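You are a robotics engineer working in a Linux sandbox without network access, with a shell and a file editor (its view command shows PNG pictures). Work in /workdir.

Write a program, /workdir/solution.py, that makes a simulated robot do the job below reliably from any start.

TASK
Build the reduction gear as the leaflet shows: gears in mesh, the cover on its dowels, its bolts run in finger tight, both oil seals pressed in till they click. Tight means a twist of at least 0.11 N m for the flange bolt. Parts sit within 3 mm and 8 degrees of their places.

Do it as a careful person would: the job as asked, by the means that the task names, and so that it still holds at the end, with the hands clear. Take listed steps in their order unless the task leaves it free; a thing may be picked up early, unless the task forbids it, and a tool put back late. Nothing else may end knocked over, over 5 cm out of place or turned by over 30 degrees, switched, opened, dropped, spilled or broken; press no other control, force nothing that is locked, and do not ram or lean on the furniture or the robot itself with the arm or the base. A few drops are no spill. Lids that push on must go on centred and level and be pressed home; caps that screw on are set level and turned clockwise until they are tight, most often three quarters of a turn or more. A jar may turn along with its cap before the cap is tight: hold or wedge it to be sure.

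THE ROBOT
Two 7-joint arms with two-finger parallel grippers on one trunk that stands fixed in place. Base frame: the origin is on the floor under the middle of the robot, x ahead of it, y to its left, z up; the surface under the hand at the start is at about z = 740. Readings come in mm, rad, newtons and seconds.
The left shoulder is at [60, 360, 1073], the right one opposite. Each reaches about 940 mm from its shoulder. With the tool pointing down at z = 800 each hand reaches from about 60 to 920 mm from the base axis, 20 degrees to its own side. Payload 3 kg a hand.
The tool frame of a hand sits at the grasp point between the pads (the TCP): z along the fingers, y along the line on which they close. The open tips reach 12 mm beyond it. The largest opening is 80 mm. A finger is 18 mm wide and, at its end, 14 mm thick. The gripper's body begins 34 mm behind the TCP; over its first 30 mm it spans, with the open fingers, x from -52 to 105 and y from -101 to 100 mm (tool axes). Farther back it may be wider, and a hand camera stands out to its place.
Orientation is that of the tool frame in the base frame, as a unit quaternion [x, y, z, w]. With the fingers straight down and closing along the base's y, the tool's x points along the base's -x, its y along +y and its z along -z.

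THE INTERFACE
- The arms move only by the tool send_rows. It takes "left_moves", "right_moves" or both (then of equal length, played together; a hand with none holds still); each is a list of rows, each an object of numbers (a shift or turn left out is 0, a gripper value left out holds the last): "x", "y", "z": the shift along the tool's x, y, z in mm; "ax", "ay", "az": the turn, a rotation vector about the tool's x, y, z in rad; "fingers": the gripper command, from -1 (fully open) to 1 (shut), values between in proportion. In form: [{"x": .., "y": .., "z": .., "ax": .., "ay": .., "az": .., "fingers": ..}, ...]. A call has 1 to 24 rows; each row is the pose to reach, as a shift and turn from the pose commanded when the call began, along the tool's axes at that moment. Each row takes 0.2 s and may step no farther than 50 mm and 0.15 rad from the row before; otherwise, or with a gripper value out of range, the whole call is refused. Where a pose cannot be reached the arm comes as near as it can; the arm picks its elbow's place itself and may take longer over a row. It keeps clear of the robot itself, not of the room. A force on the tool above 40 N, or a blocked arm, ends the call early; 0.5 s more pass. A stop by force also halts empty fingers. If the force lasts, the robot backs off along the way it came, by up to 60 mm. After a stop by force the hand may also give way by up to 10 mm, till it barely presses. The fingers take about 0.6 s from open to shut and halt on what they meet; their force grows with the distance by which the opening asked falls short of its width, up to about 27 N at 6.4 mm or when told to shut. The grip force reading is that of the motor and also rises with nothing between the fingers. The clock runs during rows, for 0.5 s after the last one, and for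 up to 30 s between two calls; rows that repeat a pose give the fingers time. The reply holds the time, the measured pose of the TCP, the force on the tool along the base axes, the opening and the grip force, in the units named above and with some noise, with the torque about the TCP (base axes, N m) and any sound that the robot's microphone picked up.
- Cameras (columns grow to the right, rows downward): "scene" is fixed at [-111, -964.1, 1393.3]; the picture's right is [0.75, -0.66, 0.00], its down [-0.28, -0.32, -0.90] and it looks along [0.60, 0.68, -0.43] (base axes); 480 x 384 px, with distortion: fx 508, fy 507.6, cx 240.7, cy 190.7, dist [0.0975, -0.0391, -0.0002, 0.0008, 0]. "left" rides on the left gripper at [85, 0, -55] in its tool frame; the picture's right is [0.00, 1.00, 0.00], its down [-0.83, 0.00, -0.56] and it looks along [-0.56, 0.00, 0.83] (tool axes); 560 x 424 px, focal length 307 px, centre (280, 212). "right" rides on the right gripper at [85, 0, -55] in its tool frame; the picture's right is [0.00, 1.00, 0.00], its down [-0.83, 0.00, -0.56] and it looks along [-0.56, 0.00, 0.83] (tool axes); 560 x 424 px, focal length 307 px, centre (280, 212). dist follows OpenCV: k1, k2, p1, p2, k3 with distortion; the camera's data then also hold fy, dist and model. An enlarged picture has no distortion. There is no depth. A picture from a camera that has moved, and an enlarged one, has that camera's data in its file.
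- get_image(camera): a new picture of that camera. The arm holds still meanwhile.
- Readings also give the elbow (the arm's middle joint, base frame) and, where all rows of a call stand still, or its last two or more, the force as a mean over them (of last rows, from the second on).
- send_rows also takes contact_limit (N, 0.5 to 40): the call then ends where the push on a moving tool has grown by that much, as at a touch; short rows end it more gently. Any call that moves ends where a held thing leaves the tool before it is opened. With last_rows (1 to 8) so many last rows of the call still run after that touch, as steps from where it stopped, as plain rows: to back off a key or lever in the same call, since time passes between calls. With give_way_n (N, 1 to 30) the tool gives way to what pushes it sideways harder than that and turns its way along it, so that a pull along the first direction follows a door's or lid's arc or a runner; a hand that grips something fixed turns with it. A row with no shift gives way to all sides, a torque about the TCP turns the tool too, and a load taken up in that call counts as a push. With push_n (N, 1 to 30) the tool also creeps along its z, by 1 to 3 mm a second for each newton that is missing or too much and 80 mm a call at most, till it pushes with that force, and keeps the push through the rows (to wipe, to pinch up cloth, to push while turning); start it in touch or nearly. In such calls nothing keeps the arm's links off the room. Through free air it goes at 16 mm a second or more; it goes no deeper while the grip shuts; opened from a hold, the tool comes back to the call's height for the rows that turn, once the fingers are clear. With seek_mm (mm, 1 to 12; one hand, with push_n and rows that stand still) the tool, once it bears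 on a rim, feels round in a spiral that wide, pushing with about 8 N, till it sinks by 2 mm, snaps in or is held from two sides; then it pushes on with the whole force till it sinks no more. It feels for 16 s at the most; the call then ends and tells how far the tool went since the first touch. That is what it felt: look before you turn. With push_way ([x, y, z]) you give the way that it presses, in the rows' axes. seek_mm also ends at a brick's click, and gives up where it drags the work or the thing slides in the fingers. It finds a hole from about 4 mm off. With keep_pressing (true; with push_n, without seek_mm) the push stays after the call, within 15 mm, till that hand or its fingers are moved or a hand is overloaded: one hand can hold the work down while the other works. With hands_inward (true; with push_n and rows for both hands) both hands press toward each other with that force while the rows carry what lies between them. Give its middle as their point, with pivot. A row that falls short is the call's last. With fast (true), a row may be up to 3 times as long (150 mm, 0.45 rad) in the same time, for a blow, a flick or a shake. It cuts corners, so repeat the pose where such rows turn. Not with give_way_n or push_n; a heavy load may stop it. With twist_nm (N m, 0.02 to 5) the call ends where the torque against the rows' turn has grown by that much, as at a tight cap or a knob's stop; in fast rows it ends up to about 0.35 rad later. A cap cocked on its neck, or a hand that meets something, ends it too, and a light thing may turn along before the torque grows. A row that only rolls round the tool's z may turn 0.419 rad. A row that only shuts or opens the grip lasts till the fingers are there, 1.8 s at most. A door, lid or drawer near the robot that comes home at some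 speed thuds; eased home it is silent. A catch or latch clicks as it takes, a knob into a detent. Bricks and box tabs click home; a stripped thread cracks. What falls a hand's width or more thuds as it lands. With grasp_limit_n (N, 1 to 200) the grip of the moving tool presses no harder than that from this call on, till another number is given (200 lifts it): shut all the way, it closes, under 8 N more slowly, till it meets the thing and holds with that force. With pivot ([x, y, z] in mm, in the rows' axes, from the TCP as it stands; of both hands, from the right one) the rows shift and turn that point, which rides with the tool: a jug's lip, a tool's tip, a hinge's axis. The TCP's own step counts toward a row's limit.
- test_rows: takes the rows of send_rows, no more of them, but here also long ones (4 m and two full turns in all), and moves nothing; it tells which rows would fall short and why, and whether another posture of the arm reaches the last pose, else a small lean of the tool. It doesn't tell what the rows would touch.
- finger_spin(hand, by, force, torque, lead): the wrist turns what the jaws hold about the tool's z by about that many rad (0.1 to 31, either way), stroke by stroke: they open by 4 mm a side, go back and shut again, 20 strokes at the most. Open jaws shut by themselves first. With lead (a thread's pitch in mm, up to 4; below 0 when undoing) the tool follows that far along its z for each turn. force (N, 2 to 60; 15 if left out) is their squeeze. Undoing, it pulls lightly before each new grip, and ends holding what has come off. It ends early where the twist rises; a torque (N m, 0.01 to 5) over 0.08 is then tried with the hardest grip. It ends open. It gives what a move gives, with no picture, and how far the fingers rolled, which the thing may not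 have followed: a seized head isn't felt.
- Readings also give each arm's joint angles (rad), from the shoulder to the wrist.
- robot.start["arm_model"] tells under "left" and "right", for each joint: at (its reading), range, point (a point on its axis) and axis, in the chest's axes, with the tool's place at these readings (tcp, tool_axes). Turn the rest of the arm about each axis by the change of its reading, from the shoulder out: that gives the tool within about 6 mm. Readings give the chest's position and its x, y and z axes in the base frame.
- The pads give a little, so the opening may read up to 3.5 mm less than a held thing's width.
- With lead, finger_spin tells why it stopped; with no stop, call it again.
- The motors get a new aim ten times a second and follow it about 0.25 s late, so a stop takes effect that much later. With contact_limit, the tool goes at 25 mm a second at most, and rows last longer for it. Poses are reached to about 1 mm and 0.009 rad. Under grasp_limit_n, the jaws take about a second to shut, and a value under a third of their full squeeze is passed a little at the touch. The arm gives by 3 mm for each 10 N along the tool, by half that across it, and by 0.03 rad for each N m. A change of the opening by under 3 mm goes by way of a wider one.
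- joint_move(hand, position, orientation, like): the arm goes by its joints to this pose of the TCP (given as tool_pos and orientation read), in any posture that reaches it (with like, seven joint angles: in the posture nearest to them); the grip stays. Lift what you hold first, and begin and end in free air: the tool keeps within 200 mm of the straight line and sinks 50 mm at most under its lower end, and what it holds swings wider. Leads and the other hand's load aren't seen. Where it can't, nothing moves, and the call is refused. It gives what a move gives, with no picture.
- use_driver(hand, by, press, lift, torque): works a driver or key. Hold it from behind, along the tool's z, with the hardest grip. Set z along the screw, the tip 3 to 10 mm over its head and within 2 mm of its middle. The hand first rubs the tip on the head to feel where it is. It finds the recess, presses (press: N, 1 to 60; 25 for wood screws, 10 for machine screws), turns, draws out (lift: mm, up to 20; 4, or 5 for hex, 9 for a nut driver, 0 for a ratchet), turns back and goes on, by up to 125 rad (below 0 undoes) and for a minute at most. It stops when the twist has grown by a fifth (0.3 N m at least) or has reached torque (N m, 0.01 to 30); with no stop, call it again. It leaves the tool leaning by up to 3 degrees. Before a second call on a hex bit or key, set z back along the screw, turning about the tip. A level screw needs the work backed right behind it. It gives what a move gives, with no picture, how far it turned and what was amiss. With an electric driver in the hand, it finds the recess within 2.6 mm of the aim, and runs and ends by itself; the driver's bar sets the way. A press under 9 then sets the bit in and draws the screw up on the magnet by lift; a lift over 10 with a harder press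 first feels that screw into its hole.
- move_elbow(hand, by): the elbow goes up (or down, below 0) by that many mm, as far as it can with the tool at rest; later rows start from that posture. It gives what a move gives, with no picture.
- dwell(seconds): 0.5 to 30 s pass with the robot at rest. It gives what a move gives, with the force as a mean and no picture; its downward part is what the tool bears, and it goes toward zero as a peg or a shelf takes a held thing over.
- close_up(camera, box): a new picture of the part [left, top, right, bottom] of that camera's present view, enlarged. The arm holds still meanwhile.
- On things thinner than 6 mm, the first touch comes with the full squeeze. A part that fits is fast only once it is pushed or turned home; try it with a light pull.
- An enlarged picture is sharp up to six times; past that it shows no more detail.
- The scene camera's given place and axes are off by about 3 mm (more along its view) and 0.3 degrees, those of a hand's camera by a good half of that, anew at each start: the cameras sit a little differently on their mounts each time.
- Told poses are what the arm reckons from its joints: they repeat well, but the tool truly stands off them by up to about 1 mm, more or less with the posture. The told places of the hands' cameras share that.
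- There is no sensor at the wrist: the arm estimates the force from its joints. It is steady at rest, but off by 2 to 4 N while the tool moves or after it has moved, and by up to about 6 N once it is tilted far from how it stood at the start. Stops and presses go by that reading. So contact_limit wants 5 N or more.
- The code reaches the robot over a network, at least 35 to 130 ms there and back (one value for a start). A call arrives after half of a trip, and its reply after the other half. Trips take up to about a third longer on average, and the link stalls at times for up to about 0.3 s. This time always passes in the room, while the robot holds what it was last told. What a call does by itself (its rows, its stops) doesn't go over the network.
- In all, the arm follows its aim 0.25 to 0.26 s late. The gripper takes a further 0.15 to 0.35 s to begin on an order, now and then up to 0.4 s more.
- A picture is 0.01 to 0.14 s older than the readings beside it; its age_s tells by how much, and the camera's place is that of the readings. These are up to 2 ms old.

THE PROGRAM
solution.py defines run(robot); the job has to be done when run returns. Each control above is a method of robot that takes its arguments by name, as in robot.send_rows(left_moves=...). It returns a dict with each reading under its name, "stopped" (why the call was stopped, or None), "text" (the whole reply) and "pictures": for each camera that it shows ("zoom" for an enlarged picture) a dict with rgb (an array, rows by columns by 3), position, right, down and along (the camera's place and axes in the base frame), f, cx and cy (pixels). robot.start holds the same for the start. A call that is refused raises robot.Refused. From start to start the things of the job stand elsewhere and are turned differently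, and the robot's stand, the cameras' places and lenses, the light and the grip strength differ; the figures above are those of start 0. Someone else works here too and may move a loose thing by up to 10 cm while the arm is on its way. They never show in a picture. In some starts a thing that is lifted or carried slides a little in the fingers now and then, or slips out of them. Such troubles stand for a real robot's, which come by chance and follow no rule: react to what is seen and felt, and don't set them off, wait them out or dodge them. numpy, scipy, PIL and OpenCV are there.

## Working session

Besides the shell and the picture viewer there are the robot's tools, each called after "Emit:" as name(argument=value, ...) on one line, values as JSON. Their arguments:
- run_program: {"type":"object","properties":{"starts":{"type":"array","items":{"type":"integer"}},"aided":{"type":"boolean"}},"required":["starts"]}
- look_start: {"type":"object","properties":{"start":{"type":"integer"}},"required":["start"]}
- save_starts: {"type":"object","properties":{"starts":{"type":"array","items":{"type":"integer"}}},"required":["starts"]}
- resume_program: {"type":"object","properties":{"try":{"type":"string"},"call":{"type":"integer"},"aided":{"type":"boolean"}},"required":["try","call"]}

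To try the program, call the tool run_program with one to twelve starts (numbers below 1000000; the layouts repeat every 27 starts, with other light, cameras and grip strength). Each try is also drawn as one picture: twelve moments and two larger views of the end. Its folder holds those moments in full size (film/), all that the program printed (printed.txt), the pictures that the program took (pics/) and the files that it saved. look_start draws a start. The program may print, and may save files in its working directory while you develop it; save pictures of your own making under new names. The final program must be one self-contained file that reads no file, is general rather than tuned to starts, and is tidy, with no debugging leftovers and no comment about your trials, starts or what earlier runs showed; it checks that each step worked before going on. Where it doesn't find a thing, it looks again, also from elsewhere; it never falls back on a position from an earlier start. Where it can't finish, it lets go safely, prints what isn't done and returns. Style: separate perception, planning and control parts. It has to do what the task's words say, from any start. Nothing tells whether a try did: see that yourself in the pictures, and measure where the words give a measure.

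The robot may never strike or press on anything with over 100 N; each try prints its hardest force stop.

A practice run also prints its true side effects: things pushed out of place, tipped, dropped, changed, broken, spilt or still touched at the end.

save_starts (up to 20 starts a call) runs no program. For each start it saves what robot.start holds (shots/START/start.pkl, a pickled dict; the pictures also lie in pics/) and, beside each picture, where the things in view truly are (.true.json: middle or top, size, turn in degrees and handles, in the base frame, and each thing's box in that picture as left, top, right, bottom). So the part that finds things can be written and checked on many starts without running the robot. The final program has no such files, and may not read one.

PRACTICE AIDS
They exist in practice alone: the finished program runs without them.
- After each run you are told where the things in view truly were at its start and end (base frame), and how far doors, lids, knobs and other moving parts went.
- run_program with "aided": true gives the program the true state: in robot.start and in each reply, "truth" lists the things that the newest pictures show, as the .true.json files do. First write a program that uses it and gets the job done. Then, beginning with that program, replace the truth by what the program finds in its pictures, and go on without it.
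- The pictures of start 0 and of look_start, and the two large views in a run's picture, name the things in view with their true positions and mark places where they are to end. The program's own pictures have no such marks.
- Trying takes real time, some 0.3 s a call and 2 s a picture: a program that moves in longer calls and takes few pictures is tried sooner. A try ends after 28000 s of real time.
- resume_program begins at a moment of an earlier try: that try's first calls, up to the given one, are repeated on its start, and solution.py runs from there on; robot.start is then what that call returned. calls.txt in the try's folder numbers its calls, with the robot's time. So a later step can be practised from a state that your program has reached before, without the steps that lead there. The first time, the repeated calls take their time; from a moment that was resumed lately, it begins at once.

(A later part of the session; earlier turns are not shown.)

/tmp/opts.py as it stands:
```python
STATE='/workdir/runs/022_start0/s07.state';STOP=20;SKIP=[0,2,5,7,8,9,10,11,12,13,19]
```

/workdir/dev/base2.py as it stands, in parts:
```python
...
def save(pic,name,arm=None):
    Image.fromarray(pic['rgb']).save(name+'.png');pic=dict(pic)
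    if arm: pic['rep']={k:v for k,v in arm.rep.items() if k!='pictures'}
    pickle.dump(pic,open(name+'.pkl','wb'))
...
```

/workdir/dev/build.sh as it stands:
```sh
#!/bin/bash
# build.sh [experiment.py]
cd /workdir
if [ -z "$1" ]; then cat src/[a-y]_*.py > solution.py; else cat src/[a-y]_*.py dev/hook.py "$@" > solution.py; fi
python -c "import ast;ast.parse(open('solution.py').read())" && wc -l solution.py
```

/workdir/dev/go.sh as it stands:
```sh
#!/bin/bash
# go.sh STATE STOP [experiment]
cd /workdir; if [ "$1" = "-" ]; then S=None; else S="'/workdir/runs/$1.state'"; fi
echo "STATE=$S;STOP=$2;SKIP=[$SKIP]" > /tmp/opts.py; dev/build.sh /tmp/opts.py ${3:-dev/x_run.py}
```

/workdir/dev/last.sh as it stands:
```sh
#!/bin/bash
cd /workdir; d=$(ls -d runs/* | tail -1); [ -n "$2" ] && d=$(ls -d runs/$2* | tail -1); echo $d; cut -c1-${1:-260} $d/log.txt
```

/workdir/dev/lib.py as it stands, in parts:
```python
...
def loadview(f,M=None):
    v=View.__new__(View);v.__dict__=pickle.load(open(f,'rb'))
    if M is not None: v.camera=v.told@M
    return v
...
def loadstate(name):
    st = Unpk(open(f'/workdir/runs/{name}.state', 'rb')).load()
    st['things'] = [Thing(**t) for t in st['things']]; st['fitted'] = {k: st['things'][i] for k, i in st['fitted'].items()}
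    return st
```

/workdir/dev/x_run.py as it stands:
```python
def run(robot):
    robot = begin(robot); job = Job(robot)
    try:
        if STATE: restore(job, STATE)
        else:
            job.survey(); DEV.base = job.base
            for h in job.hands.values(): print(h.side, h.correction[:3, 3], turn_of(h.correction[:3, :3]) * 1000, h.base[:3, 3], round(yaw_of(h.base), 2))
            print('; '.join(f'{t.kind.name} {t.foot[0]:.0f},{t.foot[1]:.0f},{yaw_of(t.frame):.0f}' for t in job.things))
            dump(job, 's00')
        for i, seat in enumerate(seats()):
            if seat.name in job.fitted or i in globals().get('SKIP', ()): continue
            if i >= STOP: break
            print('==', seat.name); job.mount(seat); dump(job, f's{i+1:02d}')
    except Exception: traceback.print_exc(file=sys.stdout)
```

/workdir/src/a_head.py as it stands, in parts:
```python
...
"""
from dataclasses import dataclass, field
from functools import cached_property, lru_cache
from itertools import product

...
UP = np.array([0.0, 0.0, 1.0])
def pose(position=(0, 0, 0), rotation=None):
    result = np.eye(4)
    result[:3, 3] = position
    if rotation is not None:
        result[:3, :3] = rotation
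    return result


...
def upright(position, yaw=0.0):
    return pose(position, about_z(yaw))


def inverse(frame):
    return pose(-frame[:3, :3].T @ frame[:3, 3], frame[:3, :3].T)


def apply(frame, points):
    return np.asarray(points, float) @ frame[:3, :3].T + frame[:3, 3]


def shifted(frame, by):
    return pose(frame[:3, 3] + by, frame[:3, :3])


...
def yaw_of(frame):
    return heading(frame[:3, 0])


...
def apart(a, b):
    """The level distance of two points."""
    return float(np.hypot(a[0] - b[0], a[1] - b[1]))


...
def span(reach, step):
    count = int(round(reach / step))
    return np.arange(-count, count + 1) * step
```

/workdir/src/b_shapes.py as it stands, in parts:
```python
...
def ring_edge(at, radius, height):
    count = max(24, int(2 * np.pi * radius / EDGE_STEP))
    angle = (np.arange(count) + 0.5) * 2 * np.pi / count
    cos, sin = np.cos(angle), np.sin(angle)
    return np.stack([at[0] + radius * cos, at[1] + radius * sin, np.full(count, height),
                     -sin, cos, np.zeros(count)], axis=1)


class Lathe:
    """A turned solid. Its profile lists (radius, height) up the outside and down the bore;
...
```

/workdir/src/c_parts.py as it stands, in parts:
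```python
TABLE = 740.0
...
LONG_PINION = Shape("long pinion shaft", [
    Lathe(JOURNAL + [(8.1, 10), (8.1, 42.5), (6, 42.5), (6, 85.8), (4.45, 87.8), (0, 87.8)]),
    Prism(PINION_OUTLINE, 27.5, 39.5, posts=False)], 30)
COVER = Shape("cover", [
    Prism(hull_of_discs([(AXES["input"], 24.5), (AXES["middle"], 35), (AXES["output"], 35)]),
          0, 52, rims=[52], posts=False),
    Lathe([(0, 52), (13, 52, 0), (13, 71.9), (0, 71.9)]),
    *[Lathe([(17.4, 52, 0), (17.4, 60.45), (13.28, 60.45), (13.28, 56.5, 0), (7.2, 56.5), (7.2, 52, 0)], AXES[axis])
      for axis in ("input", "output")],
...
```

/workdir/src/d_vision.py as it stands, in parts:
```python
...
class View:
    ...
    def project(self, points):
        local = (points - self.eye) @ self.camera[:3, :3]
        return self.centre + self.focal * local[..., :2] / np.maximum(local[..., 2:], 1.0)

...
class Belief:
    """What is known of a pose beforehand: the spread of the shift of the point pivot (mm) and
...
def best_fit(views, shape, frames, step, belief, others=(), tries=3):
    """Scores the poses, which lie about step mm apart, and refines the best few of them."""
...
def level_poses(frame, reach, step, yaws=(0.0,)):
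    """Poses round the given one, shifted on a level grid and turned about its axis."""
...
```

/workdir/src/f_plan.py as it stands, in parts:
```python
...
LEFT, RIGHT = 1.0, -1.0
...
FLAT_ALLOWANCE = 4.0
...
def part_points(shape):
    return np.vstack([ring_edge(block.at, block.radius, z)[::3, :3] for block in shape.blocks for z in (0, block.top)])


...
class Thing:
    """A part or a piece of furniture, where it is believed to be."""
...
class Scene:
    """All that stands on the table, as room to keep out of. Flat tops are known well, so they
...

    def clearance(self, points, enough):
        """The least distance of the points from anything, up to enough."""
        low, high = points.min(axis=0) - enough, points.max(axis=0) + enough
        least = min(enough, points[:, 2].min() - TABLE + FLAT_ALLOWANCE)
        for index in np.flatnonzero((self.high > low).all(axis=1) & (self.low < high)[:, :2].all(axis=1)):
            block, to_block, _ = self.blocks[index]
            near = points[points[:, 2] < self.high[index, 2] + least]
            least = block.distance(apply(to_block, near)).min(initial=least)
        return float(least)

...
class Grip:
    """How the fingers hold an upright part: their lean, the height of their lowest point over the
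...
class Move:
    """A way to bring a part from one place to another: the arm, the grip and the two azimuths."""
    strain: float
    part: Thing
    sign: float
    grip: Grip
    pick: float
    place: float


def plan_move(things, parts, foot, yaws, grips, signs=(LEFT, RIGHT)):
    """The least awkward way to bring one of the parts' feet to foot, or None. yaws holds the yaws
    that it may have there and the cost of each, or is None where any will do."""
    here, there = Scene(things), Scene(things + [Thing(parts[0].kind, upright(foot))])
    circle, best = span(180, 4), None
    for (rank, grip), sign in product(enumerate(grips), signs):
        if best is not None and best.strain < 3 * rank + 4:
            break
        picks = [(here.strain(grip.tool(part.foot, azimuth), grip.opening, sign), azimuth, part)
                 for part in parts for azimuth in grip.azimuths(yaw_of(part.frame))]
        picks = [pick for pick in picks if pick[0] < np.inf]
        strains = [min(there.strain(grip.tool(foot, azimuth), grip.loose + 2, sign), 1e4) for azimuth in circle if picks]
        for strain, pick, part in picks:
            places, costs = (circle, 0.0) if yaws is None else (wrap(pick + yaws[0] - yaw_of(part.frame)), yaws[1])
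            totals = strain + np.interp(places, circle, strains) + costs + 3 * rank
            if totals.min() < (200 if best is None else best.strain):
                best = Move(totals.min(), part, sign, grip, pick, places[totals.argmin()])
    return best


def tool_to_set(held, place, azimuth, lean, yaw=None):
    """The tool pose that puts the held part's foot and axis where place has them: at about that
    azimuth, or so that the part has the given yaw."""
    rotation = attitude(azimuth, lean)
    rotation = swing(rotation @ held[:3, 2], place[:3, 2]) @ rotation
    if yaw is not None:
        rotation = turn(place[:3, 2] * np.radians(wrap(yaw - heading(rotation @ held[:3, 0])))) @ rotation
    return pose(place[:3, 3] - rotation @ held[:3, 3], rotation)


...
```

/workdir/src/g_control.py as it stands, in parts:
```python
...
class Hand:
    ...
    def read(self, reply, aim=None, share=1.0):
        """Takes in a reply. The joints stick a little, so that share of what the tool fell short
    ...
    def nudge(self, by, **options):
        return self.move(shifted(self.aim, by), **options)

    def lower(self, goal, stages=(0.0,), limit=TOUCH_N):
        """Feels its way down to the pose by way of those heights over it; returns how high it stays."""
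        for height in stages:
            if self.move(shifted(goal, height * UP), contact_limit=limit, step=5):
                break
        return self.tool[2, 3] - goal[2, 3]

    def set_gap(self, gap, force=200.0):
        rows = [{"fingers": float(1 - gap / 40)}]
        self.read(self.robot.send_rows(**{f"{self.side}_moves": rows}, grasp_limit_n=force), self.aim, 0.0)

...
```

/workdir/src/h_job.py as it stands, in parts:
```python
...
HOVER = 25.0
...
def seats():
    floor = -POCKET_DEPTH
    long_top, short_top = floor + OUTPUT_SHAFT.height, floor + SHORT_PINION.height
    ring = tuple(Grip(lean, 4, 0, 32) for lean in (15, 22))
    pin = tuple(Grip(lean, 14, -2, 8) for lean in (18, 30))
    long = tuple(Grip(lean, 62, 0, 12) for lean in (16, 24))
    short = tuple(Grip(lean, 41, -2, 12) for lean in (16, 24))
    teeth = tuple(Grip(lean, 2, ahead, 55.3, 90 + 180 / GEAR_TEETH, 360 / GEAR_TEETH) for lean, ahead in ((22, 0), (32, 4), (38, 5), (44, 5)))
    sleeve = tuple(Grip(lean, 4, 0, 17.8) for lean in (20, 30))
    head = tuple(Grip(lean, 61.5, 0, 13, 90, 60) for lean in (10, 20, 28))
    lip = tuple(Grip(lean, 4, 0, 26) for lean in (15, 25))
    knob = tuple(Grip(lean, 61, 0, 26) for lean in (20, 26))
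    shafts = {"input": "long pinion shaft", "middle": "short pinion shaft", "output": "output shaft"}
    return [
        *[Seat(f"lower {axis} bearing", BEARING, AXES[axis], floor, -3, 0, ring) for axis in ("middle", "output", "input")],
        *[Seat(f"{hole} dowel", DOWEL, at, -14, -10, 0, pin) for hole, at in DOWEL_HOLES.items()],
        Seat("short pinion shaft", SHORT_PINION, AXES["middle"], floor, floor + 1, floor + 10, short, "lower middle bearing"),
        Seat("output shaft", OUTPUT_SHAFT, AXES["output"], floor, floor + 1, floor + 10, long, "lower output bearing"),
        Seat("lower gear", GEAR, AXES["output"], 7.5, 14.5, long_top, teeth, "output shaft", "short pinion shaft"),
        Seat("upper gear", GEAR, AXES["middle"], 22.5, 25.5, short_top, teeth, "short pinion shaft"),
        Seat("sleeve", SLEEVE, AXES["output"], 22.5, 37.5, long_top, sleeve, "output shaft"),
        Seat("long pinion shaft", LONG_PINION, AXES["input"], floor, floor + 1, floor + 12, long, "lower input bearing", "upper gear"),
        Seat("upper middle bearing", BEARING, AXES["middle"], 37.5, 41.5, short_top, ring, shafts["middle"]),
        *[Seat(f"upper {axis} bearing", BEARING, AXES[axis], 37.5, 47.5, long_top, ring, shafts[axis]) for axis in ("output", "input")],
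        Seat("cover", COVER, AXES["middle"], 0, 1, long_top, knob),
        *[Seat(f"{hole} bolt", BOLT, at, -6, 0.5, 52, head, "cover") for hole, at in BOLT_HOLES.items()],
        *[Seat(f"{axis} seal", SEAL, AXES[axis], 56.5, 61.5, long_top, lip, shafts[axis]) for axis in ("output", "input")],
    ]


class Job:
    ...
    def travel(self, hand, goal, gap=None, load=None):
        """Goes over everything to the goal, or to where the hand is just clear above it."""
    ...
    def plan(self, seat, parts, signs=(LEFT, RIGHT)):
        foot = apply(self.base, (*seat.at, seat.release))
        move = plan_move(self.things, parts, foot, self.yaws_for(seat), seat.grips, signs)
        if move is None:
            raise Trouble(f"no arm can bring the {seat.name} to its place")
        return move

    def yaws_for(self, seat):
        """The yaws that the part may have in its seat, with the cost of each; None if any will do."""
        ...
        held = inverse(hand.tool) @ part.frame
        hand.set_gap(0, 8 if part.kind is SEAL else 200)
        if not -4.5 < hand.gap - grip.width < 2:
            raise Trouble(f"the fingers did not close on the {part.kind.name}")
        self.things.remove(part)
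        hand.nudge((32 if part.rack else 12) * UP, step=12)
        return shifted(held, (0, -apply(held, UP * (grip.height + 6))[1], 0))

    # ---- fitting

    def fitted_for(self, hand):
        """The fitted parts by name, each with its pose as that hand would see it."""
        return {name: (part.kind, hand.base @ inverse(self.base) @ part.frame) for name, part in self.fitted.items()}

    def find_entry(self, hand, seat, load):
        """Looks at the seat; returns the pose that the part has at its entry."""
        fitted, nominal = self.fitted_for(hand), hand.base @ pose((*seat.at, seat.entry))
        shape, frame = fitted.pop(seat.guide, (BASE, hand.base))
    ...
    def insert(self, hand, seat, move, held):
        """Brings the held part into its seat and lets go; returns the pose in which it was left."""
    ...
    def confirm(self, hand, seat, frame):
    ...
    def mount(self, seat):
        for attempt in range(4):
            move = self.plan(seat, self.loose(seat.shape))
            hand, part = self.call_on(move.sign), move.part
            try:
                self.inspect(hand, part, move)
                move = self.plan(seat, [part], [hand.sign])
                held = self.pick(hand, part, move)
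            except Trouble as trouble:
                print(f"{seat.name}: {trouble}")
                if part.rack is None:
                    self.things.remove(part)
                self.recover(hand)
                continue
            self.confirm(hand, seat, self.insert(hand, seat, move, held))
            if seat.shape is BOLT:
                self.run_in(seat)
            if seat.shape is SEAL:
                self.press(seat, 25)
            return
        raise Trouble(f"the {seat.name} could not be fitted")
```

View /tmp/m.png

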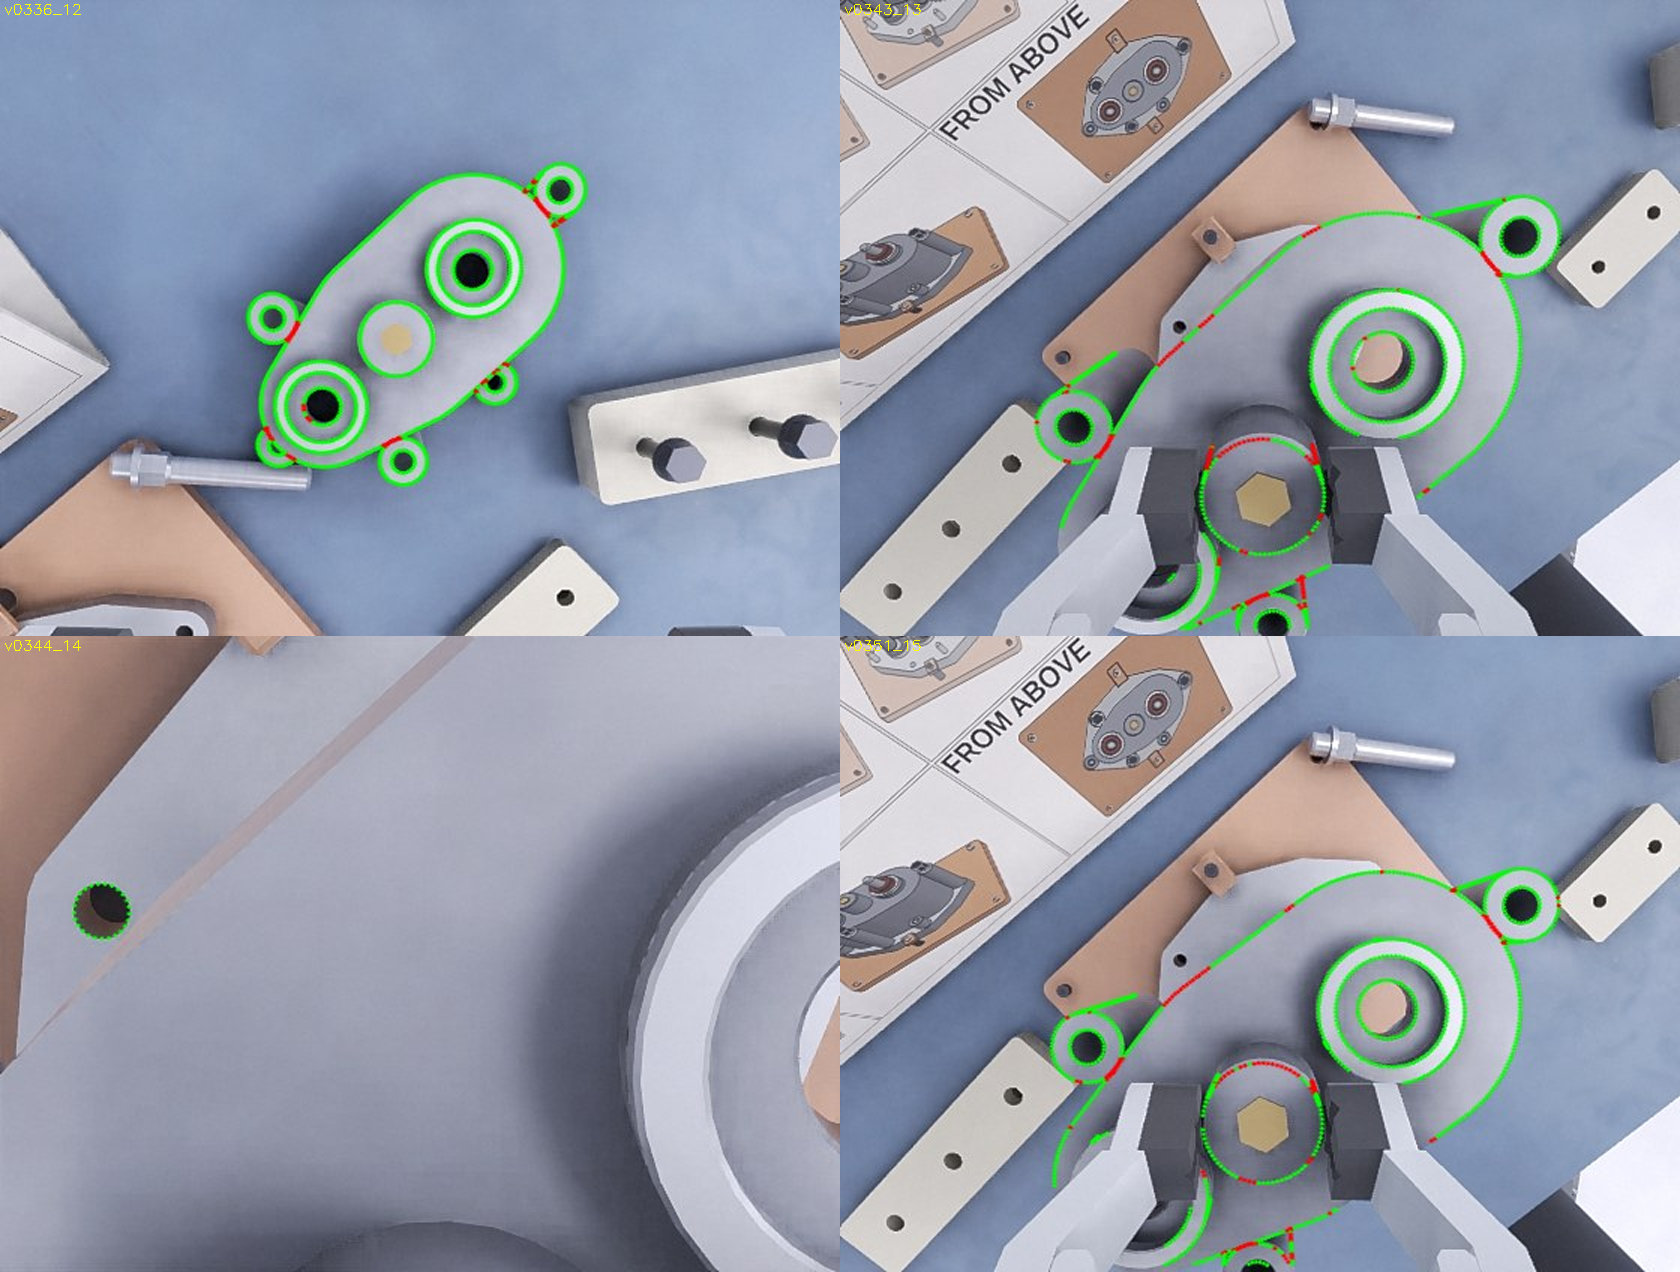

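```bash
cd /workdir/dev; cat > t_knob.py <<'E'
from lib import *
st=loadstate('020_start0/s14');B=st['hands'][-1][1]
v=loadview('/workdir/runs/020_start0/v0343_13.pkl')
f=B@upright((0,0,82.8+25))
fit=best_fit([v],COVER,level_poses(f,3,1,span(3,1)),1,Belief(f,(3,3,3),(3,3,3)))
print(fit.score,(inverse(B)@fit.frame)[:3,3])
im=np.clip(255*(v.rgb/255.)**.8,0,255).astype(np.uint8);sc=5
im=cv2.resize(im,None,fx=sc,fy=sc,interpolation=cv2.INTER_CUBIC)
for r,z,c in ((13,71.9,(255,0,0)),(14,52,(0,255,0)),(15,52,(0,0,255)),(14,70.9,(0,255,0)),(15,69.9,(0,0,255))):
    u=(v.project(apply(fit.frame,ring_edge((0,0),r,z)[::2,:3]))+.5)*sc-.5
    for p in u: cv2.circle(im,tuple(int(a) for a in p),2,c,-1)
Image.fromarray(im[1200:2100,950:1900]).save('/tmp/m.png')
E
python t_knob.py
```

```text
0.7274829914457084 [  0.08  -0.66 107.48]
```

View /tmp/m.png

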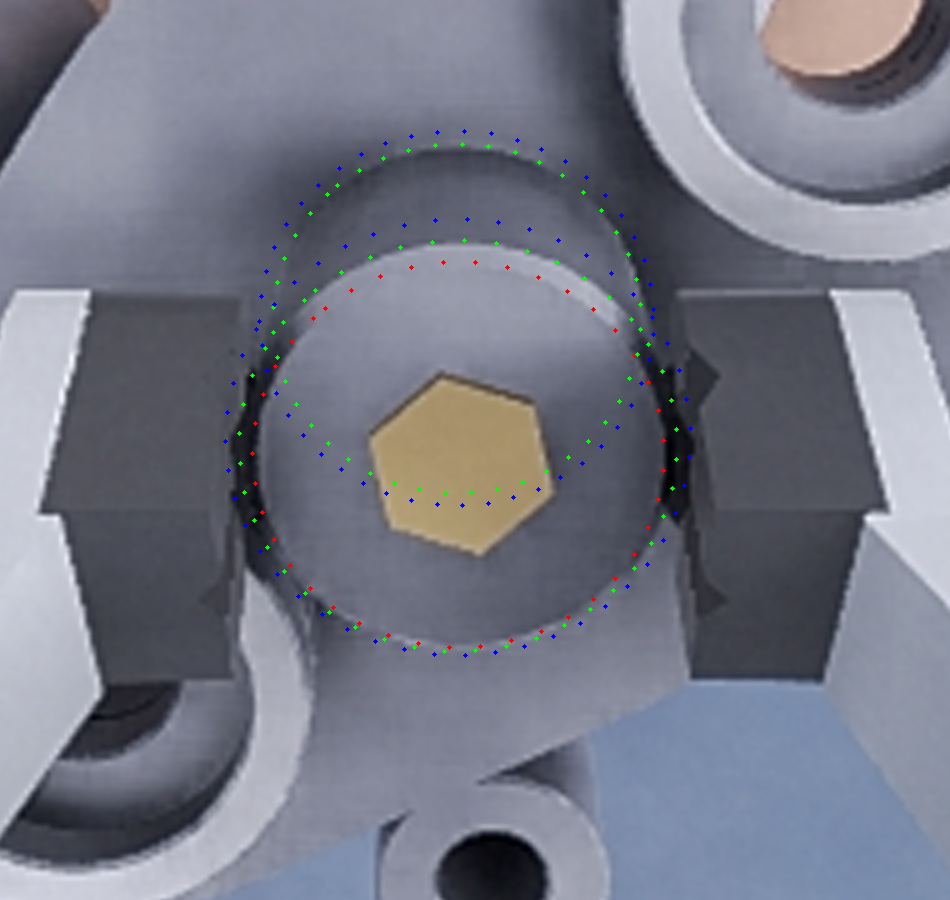

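```bash
cd /workdir; python - <<'E'
import re
def sub(f,a,b,n=1):
    s=open(f).read(); assert a in s,(f,a); open(f,'w').write(s.replace(a,b,n))
sub('src/c_parts.py','Lathe([(0, 52), (13, 52, 0), (13, 71.9), (0, 71.9)]),','Lathe([(0, 52), (14, 52, 0), (14, 70.9), (13, 71.9, 0), (0, 71.9)]),')
sub('src/f_plan.py','''    return np.vstack([ring_edge(block.at, block.radius, z)[::3, :3] for block in shape.blocks for z in (0, block.top)])''',
'''    rounds = {(block.at[0], block.at[1] + side * (block.half[1] - block.radius), block.radius, z)
              for block in shape.blocks for side in (-1, 1) for z in (0, block.top)}
    return np.vstack([ring_edge((x, y), radius, z)[::3, :3] for x, y, radius, z in sorted(rounds)])''')
sub('src/f_plan.py','''    def clearance(self, points, enough):
        """The least distance of the points from anything, up to enough."""
        low, high = points.min(axis=0) - enough, points.max(axis=0) + enough
        least = min(enough, points[:, 2].min() - TABLE + FLAT_ALLOWANCE)
''','''    def clearance(self, points, enough, table=True):
        """The least distance of the points from anything, up to enough."""
        low, high = points.min(axis=0) - enough, points.max(axis=0) + enough
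        least = min(enough, points[:, 2].min() - TABLE + FLAT_ALLOWANCE) if table else enough
''')
sub('src/f_plan.py','''    pick: float
    place: float
''','''    pick: float
    place: float
    stop: np.ndarray = None
''')
sub('src/f_plan.py','''def tool_to_set(''','''def plan_detour(things, part, foot, yaws, grips, signs=(LEFT, RIGHT)):
    """A move of the part to a free place on the table from where it can go on to foot, or None."""
    others = [thing for thing in things if thing is not part]
    scene, shape = Scene(others), part.kind
    long_grips = (*grips, *(replace(grips[0], lean=lean) for lean in (35, 45)))
    places = [np.array([x, y, TABLE]) for x in range(620, 801, 45) for y in range(-360, 361, 45)]
    for place, twist in product(sorted(places, key=lambda place: apart(place, part.foot)),
                                (0, -25, 25, -50, 50) if shape is COVER else (0,)):
        stop = Thing(shape, upright(place, yaw_of(part.frame) + twist))
        if scene.clearance(apply(stop.frame, part_points(shape)), 20, table=False) < 20:
            continue
        onward = plan_move(others + [stop], [stop], foot, yaws, grips)
        if onward is not None and onward.strain < 70:
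            turns = (yaw_of(stop.frame) + np.zeros(1), np.zeros(1)) if shape is COVER else None
            move = plan_move(things, [part], place, turns, long_grips, signs)
            return None if move is None else replace(move, stop=place)
    return None


def tool_to_set(''')
sub('src/f_plan.py','''    here, there = Scene(things), Scene(things + [Thing(parts[0].kind, upright(foot))])
''','''    here = Scene(things)
    there = Scene([thing for thing in things if [thing] != parts]
                  + [Thing(parts[0].kind, upright(foot, 0 if yaws is None else yaws[0][0]))])
''')
sub('src/a_head.py','from dataclasses import dataclass, field','from dataclasses import dataclass, field, replace')
sub('src/h_job.py','''        move = plan_move(self.things, parts, foot, self.yaws_for(seat), seat.grips, signs)
        if move is None:
''','''        move = plan_move(self.things, parts, foot, self.yaws_for(seat), seat.grips, signs)
        for part in parts:
            move = move or plan_detour(self.things, part, foot, self.yaws_for(seat), seat.grips, signs)
        if move is None:
''')
sub('src/h_job.py','''    # ---- fitting
''','''    def set_down(self, hand, move, held):
        """Stands the held part on the table, at the move's stop."""
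        grip, shape = move.grip, move.part.kind
        tool = tool_to_set(held, pose(move.stop), move.place, grip.lean)
        self.travel(hand, shifted(tool, HOVER * UP), load=apply(held, part_points(shape)))
        hand.lower(tool, (4, -0.5))
        self.things.append(Thing(shape, upright(move.stop, yaw_of(hand.tool @ held))))
        hand.set_gap(grip.loose)
        hand.nudge((shape.height - grip.height + 12) * UP, step=15)

    # ---- fitting
''')
sub('src/h_job.py','''                continue
            self.confirm(''','''                continue
            if move.stop is not None:
                self.set_down(hand, move, held)
                continue
            self.confirm(''')
sub('src/h_job.py','knob = tuple(Grip(lean, 61, 0, 26) for lean in (20, 26))','knob = tuple(Grip(lean, height, 0, 28) for height, lean in ((57, 20), (57, 26), (61, 20), (61, 26)))')
E
cat > dev/t_cover.py <<'E'
from lib import *
import time
st=loadstate('022_start0/s07');B=st['base']
things=st['things']
cov=[t for t in things if t.kind is COVER][0]
things.append(Thing(LONG_PINION,B@pose((0,38.3,-5))))
foot=apply(B,(0,0,1));seat=seats()[14]
for p in [(830,-240,2),(869,-265,-4),(894,-236,4),(854,-248,-30),(886,-275,-8),(881,-244,19),(926,-254,0),(980,-254,0),(940,-330,-25),(760,-230,0)]:
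    cov.frame=upright((*p[:2],740),p[2]);t=time.time()
    Y=(np.array([yaw_of(B)]),np.zeros(1))
    m=plan_move(things,[cov],foot,Y,seat.grips) or plan_detour(things,cov,foot,Y,seat.grips)
    print(p,m and (round(m.strain),m.sign,m.grip,round(m.pick),round(m.place),m.stop),round(time.time()-t,1))
E
cd dev; python t_cover.py
```

```text
(830, -240, 2) (35, -1.0, Grip(lean=26, height=61, ahead=0, width=28, phase=0.0, pitch=6.0), -40, -42, None) 0.3
(869, -265, -4) (33, -1.0, Grip(lean=26, height=61, ahead=0, width=28, phase=0.0, pitch=6.0), 38, 42, None) 0.2
(894, -236, 4) (41, -1.0, Grip(lean=26, height=61, ahead=0, width=28, phase=0.0, pitch=6.0), -38, -42, None) 0.2
(854, -248, -30) (28, -1.0, Grip(lean=26, height=57, ahead=0, width=28, phase=0.0, pitch=6.0), 24, 54, None) 0.2
(886, -275, -8) (33, -1.0, Grip(lean=26, height=61, ahead=0, width=28, phase=0.0, pitch=6.0), 34, 42, None) 0.4
(881, -244, 19) (34, -1.0, Grip(lean=26, height=61, ahead=0, width=28, phase=0.0, pitch=6.0), -23, -42, None) 0.3
(926, -254, 0) None 0.4
(980, -254, 0) None 0.3
(940, -330, -25) (41, -1.0, Grip(lean=45, height=57, ahead=0, width=28, phase=0.0, pitch=6.0), 29, 29, array([620., -90., 740.])) 0.8
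(760, -230, 0) (33, -1.0, Grip(lean=26, height=61, ahead=0, width=28, phase=0.0, pitch=6.0), 42, 42, None) 0.5
```

```bash
cd /workdir; cat > dev/ed.py <<'E'
def sub(f,a,b,n=1):
    f='/workdir/src/'+f if '/' not in f else f
    s=open(f).read(); assert a in s,(f,a); open(f,'w').write(s.replace(a,b,n))
def between(f,a,b,new):
    f='/workdir/src/'+f if '/' not in f else f
    s=open(f).read(); i=s.index(a); j=s.index(b,i+1) if b else len(s); open(f,'w').write(s[:i]+new+s[j:])
E
python - <<'E'
import sys; sys.path.insert(0,'dev')
from ed import *
between('f_plan.py','def plan_detour','def tool_to_set','''def plan_detour(things, part, foot, yaws, grips, signs=(LEFT, RIGHT)):
    """A move of the part to a free place on the table from where it can go on to foot, or None."""
    others = [thing for thing in things if thing is not part]
    scene, shape = Scene(others), part.kind
    long_grips = (*grips, *(replace(grips[-1], lean=lean) for lean in (35, 45, 55)))
    places = [np.array([x, y, TABLE]) for x in range(620, 801, 45) for y in range(-360, 361, 45)]
    stops = (Thing(shape, upright(place, yaw_of(part.frame) + twist))
             for place in sorted(places, key=lambda place: apart(place, part.foot))
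             for twist in ((0, -25, 25, -50, 50) if shape is COVER else (0,)))
    free = (stop for stop in stops if scene.clearance(apply(stop.frame, part_points(shape)), 20, table=False) == 20)
    for stop in islice(free, 25):
        turns = (np.array([yaw_of(stop.frame)]), np.zeros(1)) if shape is COVER else None
        move = plan_move(things, [part], stop.foot, turns, long_grips, signs)
        if move is not None and plan_move(others + [stop], [stop], foot, yaws, grips) is not None:
            return replace(move, stop=stop.foot)
    return None


''')
sub('a_head.py','from itertools import product','from itertools import islice, product')
sub('h_job.py','((57, 20), (57, 26), (61, 20), (61, 26))','((57, 20), (57, 26), (60, 20), (62, 26))')
E
cd dev; python t_cover.py
```

```text
(830, -240, 2) (35, -1.0, Grip(lean=26, height=62, ahead=0, width=28, phase=0.0, pitch=6.0), -40, -42, None) 0.2
(869, -265, -4) (33, -1.0, Grip(lean=26, height=62, ahead=0, width=28, phase=0.0, pitch=6.0), 38, 42, None) 0.3
(894, -236, 4) (41, -1.0, Grip(lean=26, height=62, ahead=0, width=28, phase=0.0, pitch=6.0), -38, -42, None) 0.3
(854, -248, -30) (28, -1.0, Grip(lean=26, height=57, ahead=0, width=28, phase=0.0, pitch=6.0), 24, 54, None) 0.2
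(886, -275, -8) (33, -1.0, Grip(lean=26, height=62, ahead=0, width=28, phase=0.0, pitch=6.0), 34, 42, None) 0.2
(881, -244, 19) (34, -1.0, Grip(lean=26, height=62, ahead=0, width=28, phase=0.0, pitch=6.0), -23, -42, None) 0.3
(926, -254, 0) (57, -1.0, Grip(lean=45, height=62, ahead=0, width=28, phase=0.0, pitch=6.0), -36, 14, array([ 800., -225.,  740.])) 0.5
(980, -254, 0) None 1.2
(940, -330, -25) (38, -1.0, Grip(lean=45, height=62, ahead=0, width=28, phase=0.0, pitch=6.0), 17, 17, array([620., -90., 740.])) 0.7
(760, -230, 0) (33, -1.0, Grip(lean=26, height=62, ahead=0, width=28, phase=0.0, pitch=6.0), 42, 42, None) 0.2
```

```bash
cd /workdir; SKIP=0,2,5,7,8,9,10,11,12,13,19 dev/go.sh 022_start0/s07 20
```

```text
1684 solution.py
```

Emit:
resume_program(try="022_start0", call=114)

```text
start 0: the program ran to its end; ended at 268 s after 55 calls; force stops 0; side effects: none; picture: runs/024_start0/film.png
truly, at the start (base frame, mm): shaft bearing middle [620.0, 62.0, 745.0], turned -61.0 degrees; shaft bearing middle [682.0, 181.0, 745.0], turned -107.0 degrees; shaft bearing middle [765.0, 180.0, 745.0], turned -81.0 degrees; shaft bearing middle [700.0, 246.0, 745.0], turned -123.0 degrees; shaft bearing middle [587.0, 311.0, 745.0], turned -123.0 degrees; shaft bearing middle [625.0, 213.0, 745.0], turned -109.0 degrees; long pinion shaft middle [826.0, 296.0, 788.0], turned -86.0 degrees; short pinion shaft middle [835.0, 173.0, 771.0], turned -86.0 degrees; output shaft middle [830.0, 235.0, 788.0], turned -86.0 degrees; large gear middle [680.0, 426.0, 747.0], turned -55.0 degrees; large gear middle [858.0, 432.0, 747.0], turned -112.0 degrees; spacer sleeve middle [868.0, -373.0, 747.0], turned -71.0 degrees; gear cover middle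 [828.0, -247.0, 776.0], turned -88.0 degrees; dowel pin middle [683.0, -183.0, 758.0], turned -85.0 degrees; dowel pin middle [687.0, -226.0, 758.0], turned -85.0 degrees; flange bolt middle [729.0, -294.0, 779.0], turned -119.0 degrees
truly, at the end (base frame, mm): shaft bearing middle [790.0, -38.0, 764.0], turned -77.0 degrees; shaft bearing middle [682.0, 181.0, 745.0], turned -107.0 degrees; shaft bearing middle [765.0, 180.0, 745.0], turned -81.0 degrees; shaft bearing middle [700.0, 246.0, 745.0], turned -123.0 degrees; shaft bearing middle [587.0, 311.0, 745.0], turned -123.0 degrees; shaft bearing middle [625.0, 213.0, 745.0], turned -109.0 degrees; long pinion shaft middle [826.0, 296.0, 788.0], turned -86.0 degrees; short pinion shaft middle [835.0, 173.0, 771.0], turned -86.0 degrees; output shaft middle [790.0, -38.0, 803.0], turned -105.0 degrees; large gear middle [680.0, 426.0, 747.0], turned -55.0 degrees; large gear middle [858.0, 432.0, 747.0], turned -112.0 degrees; spacer sleeve middle [868.0, -373.0, 747.0], turned -71.0 degrees; gear cover middle [787.0, -5.0, 800.0], turned -90.0 degrees; dowel pin middle [790.0, 72.0, 764.0], turned -73.0 degrees; dowel pin middle [746.0, -20.0, 764.0], turned -98.0 degrees; flange bolt middle [823.0, -163.0, 747.0], turned -16.0 degrees
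```

```bash
cd /workdir; dev/last.sh 220
```

```text
runs/024_start0
== cover
  v0117_0 standing cover 0.81 [  40.5  -240.75  -23.02] yaw 2.4 tilt [-0.04  0.03]
  plan right strain 34.8 lean 26 pick -39 place -42
  120 lower err [-0.3  -0.1   0.29] F [-0.2 -0.3 -0.6]
  121 gap 0 -> 0.0 gf 20.9 F [-0.3 -0.2 -0.5]
cover: the fingers did not close on the cover
  122 gap 6.0 -> 5.9 gf 0.0 F [-0.2 -0.4 -0.3]
  v0131_1 best cover 0.78 [ 138.23 -253.09  -23.32] yaw 6.2 tilt [-0.14 -0.03]
  v0133_2 standing cover 0.79 [ 138.51 -253.26  -23.37] yaw 6.2 tilt [-0.04  0.07]
  plan right strain 48.3 lean 55 pick -36 place 14
  136 lower err [ 0.14 -0.    0.46] F [-0.8  0.2  0.1]
  137 gap 0 -> 27.7 gf 27.3 F [-1.  -0.1  0.1]
  141 lower err [ 0.17 -0.17  2.62] F [-1.6  1.  -2.4]
  142 gap 32.0 -> 31.6 gf 0.1 F [-1.2  1.   0.1]
  v0145_3 standing cover 0.79 [  11.39 -225.87  -23.51] yaw 52.5 tilt [-0.04  0.01]
  plan right strain 34.3 lean 26 pick 11 place -42
  148 lower err [-0.21 -0.25 -0.38] F [-1.   0.   0.5]
  149 gap 0 -> 27.7 gf 26.9 F [-2.3 -0.4  1.9]
  v0152_4 held cover 0.74 moved [-0.34 -0.31 -0.  ] turned [ 0.23 -0.02  0.06] gap 27.7
  v0153_5 refine base 0.78 [-0.45  0.01  0.03] yaw 0.0 tilt [-0. -0.]
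  157 lower err [ 0.19 -0.03  0.24] F [ 1.   0.8 -3.9]
  158 gap 32.0 -> 31.6 gf 0.1 F [ 0.7  0.7 -0.5]
  v0160_6 best cover 0.77 [-0.44  0.08  1.07] yaw 0.0 tilt [0.39 0.33]
STATE s15 call 161 t 253.7 wall 113
== right bolt
  v0163_7 standing bolt 0.84 [ -61.11 -293.91  -19.55] yaw -28.8 tilt [ 0.08 -0.1 ]
  plan right strain 37.8 lean 10 pick 1 place 4
  166 lower err [-0.05  0.26 -0.59] F [ 0.   1.  -0.4]
  167 gap 0 -> 12.1 gf 27.1 F [ 0.3  0.9 -0.5]
    [169 send_rows t=267.7] heard: thud | stopped in row 13 (right hand): the held thing left the tool; the commanded pose is now the measured one
  169 move right z 151.3 err [-0.77  0.31  0.05] F [-0.4  0.5 -0.4] T [0.07, -0.01, -0.11] gap 0.0 {}
Traceback (most recent call last):
  File "solution.py", line 1683, in run
    print('==', seat.name); job.mount(seat); dump(job, f's{i+1:02d}')
                            ~~~~~~~~~^^^^^^
  File "solution.py", line 1561, in mount
    self.confirm(hand, seat, self.insert(hand, seat, move, held))
                             ~~~~~~~~~~~^^^^^^^^^^^^^^^^^^^^^^^^
  File "solution.py", line 1463, in insert
    self.travel(hand, tool_to_set(held, above, move.place, grip.lean), load=apply(held, part_points(shape)))
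    ~~~~~~~~~~~^^^^^^^^^^^^^^^^^^^^^^^^^^^^^^^^^^^^^^^^^^^^^^^^^^^^^^^^^^^^^^^^^^^^^^^^^^^^^^^^^^^^^^^^^^^^^
  File "solution.py", line 1273, in travel
    raise Trouble(f"the {hand.side} hand was stopped on its way")
<run_path>.Trouble: the right hand was stopped on its way
```

```bash
cd /workdir; tail -12 runs/024_start0/calls.txt; cat runs/024_start0/printed.txt; grep -l "left the tool" runs/*/log.txt runs/*/calls.txt; ls runs/024_start0/film
```

```text
158 250.1 s send_rows
159 252.2 s send_rows
160 252.3 s close_up
161 253.7 s dwell
162 256.8 s send_rows
163 257.0 s close_up
164 259.0 s send_rows
165 260.5 s send_rows
166 261.5 s send_rows
167 262.7 s send_rows
168 264.1 s send_rows
169 267.7 s send_rows
runs/024_start0/log.txt
00_174s.png
01_184s.png
02_184s.png
03_194s.png
04_210s.png
05_223s.png
06_223s.png
07_235s.png
08_249s.png
09_263s.png
10_263s.png
11_268s.png
```

View /workdir/runs/024_start0/film.png

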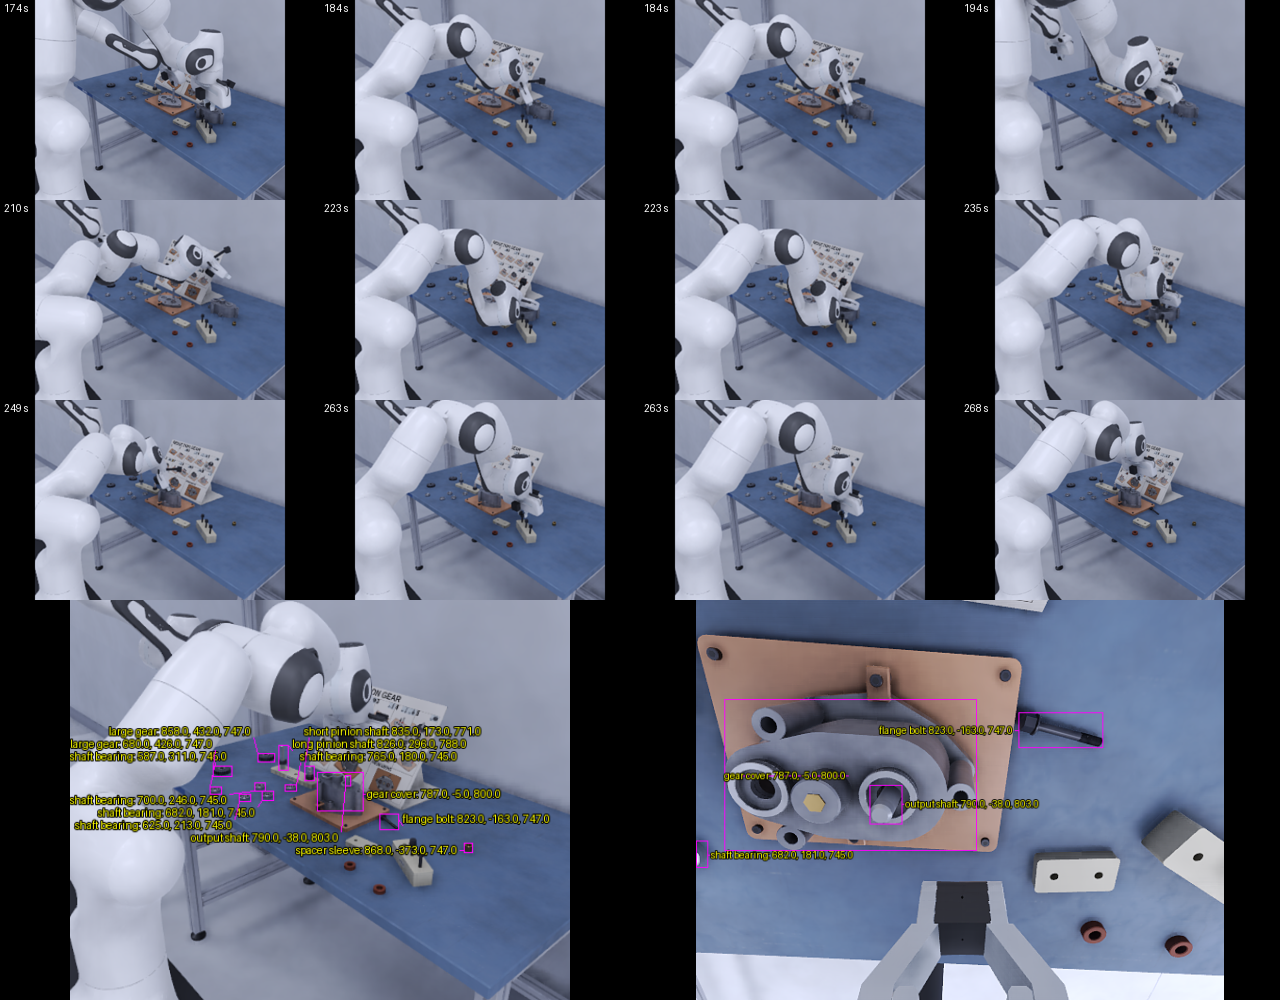

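```bash
cd /workdir; SKIP=0,2,5,7,8,9,10,11,12,13,19 dev/go.sh 024_start0/s15 20
```

```text
1684 solution.py
```

Emit:
resume_program(try="024_start0", call=161)

```text
start 0: the program ran to its end; ended at 568 s after 177 calls; force stops 0; side effects: gb bolt is still touched; picture: runs/025_start0/film.png
truly, at the start (base frame, mm): shaft bearing middle [620.0, 62.0, 745.0], turned -61.0 degrees; shaft bearing middle [682.0, 181.0, 745.0], turned -107.0 degrees; shaft bearing middle [765.0, 180.0, 745.0], turned -81.0 degrees; shaft bearing middle [700.0, 246.0, 745.0], turned -123.0 degrees; shaft bearing middle [587.0, 311.0, 745.0], turned -123.0 degrees; shaft bearing middle [625.0, 213.0, 745.0], turned -109.0 degrees; long pinion shaft middle [826.0, 296.0, 788.0], turned -86.0 degrees; short pinion shaft middle [835.0, 173.0, 771.0], turned -86.0 degrees; output shaft middle [830.0, 235.0, 788.0], turned -86.0 degrees; large gear middle [680.0, 426.0, 747.0], turned -55.0 degrees; large gear middle [858.0, 432.0, 747.0], turned -112.0 degrees; spacer sleeve middle [868.0, -373.0, 747.0], turned -71.0 degrees; gear cover middle [828.0, -247.0, 776.0], turned -88.0 degrees; dowel pin middle [683.0, -183.0, 758.0], turned -85.0 degrees; dowel pin middle [687.0, -226.0, 758.0], turned -85.0 degrees; flange bolt middle [729.0, -294.0, 779.0], turned -119.0 degrees
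truly, at the end (base frame, mm): shaft bearing middle [790.0, -38.0, 764.0], turned -77.0 degrees; shaft bearing middle [682.0, 181.0, 745.0], turned -107.0 degrees; shaft bearing middle [765.0, 180.0, 745.0], turned -81.0 degrees; shaft bearing middle [700.0, 246.0, 745.0], turned -123.0 degrees; shaft bearing middle [587.0, 311.0, 745.0], turned -123.0 degrees; shaft bearing middle [625.0, 213.0, 745.0], turned -109.0 degrees; long pinion shaft middle [826.0, 296.0, 788.0], turned -86.0 degrees; short pinion shaft middle [835.0, 173.0, 771.0], turned -86.0 degrees; output shaft middle [792.0, -34.0, 804.0], turned -111.0 degrees; large gear middle [680.0, 426.0, 747.0], turned -55.0 degrees; large gear middle [858.0, 432.0, 747.0], turned -112.0 degrees; spacer sleeve middle [868.0, -373.0, 747.0], turned -71.0 degrees; gear cover middle [784.0, 1.0, 800.0], turned -80.0 degrees; dowel pin middle [790.0, 71.0, 764.0], turned -79.0 degrees; dowel pin middle [746.0, -20.0, 764.0], turned -101.0 degrees; flange bolt middle [790.0, -82.0, 792.0], turned -71.0 degrees
```

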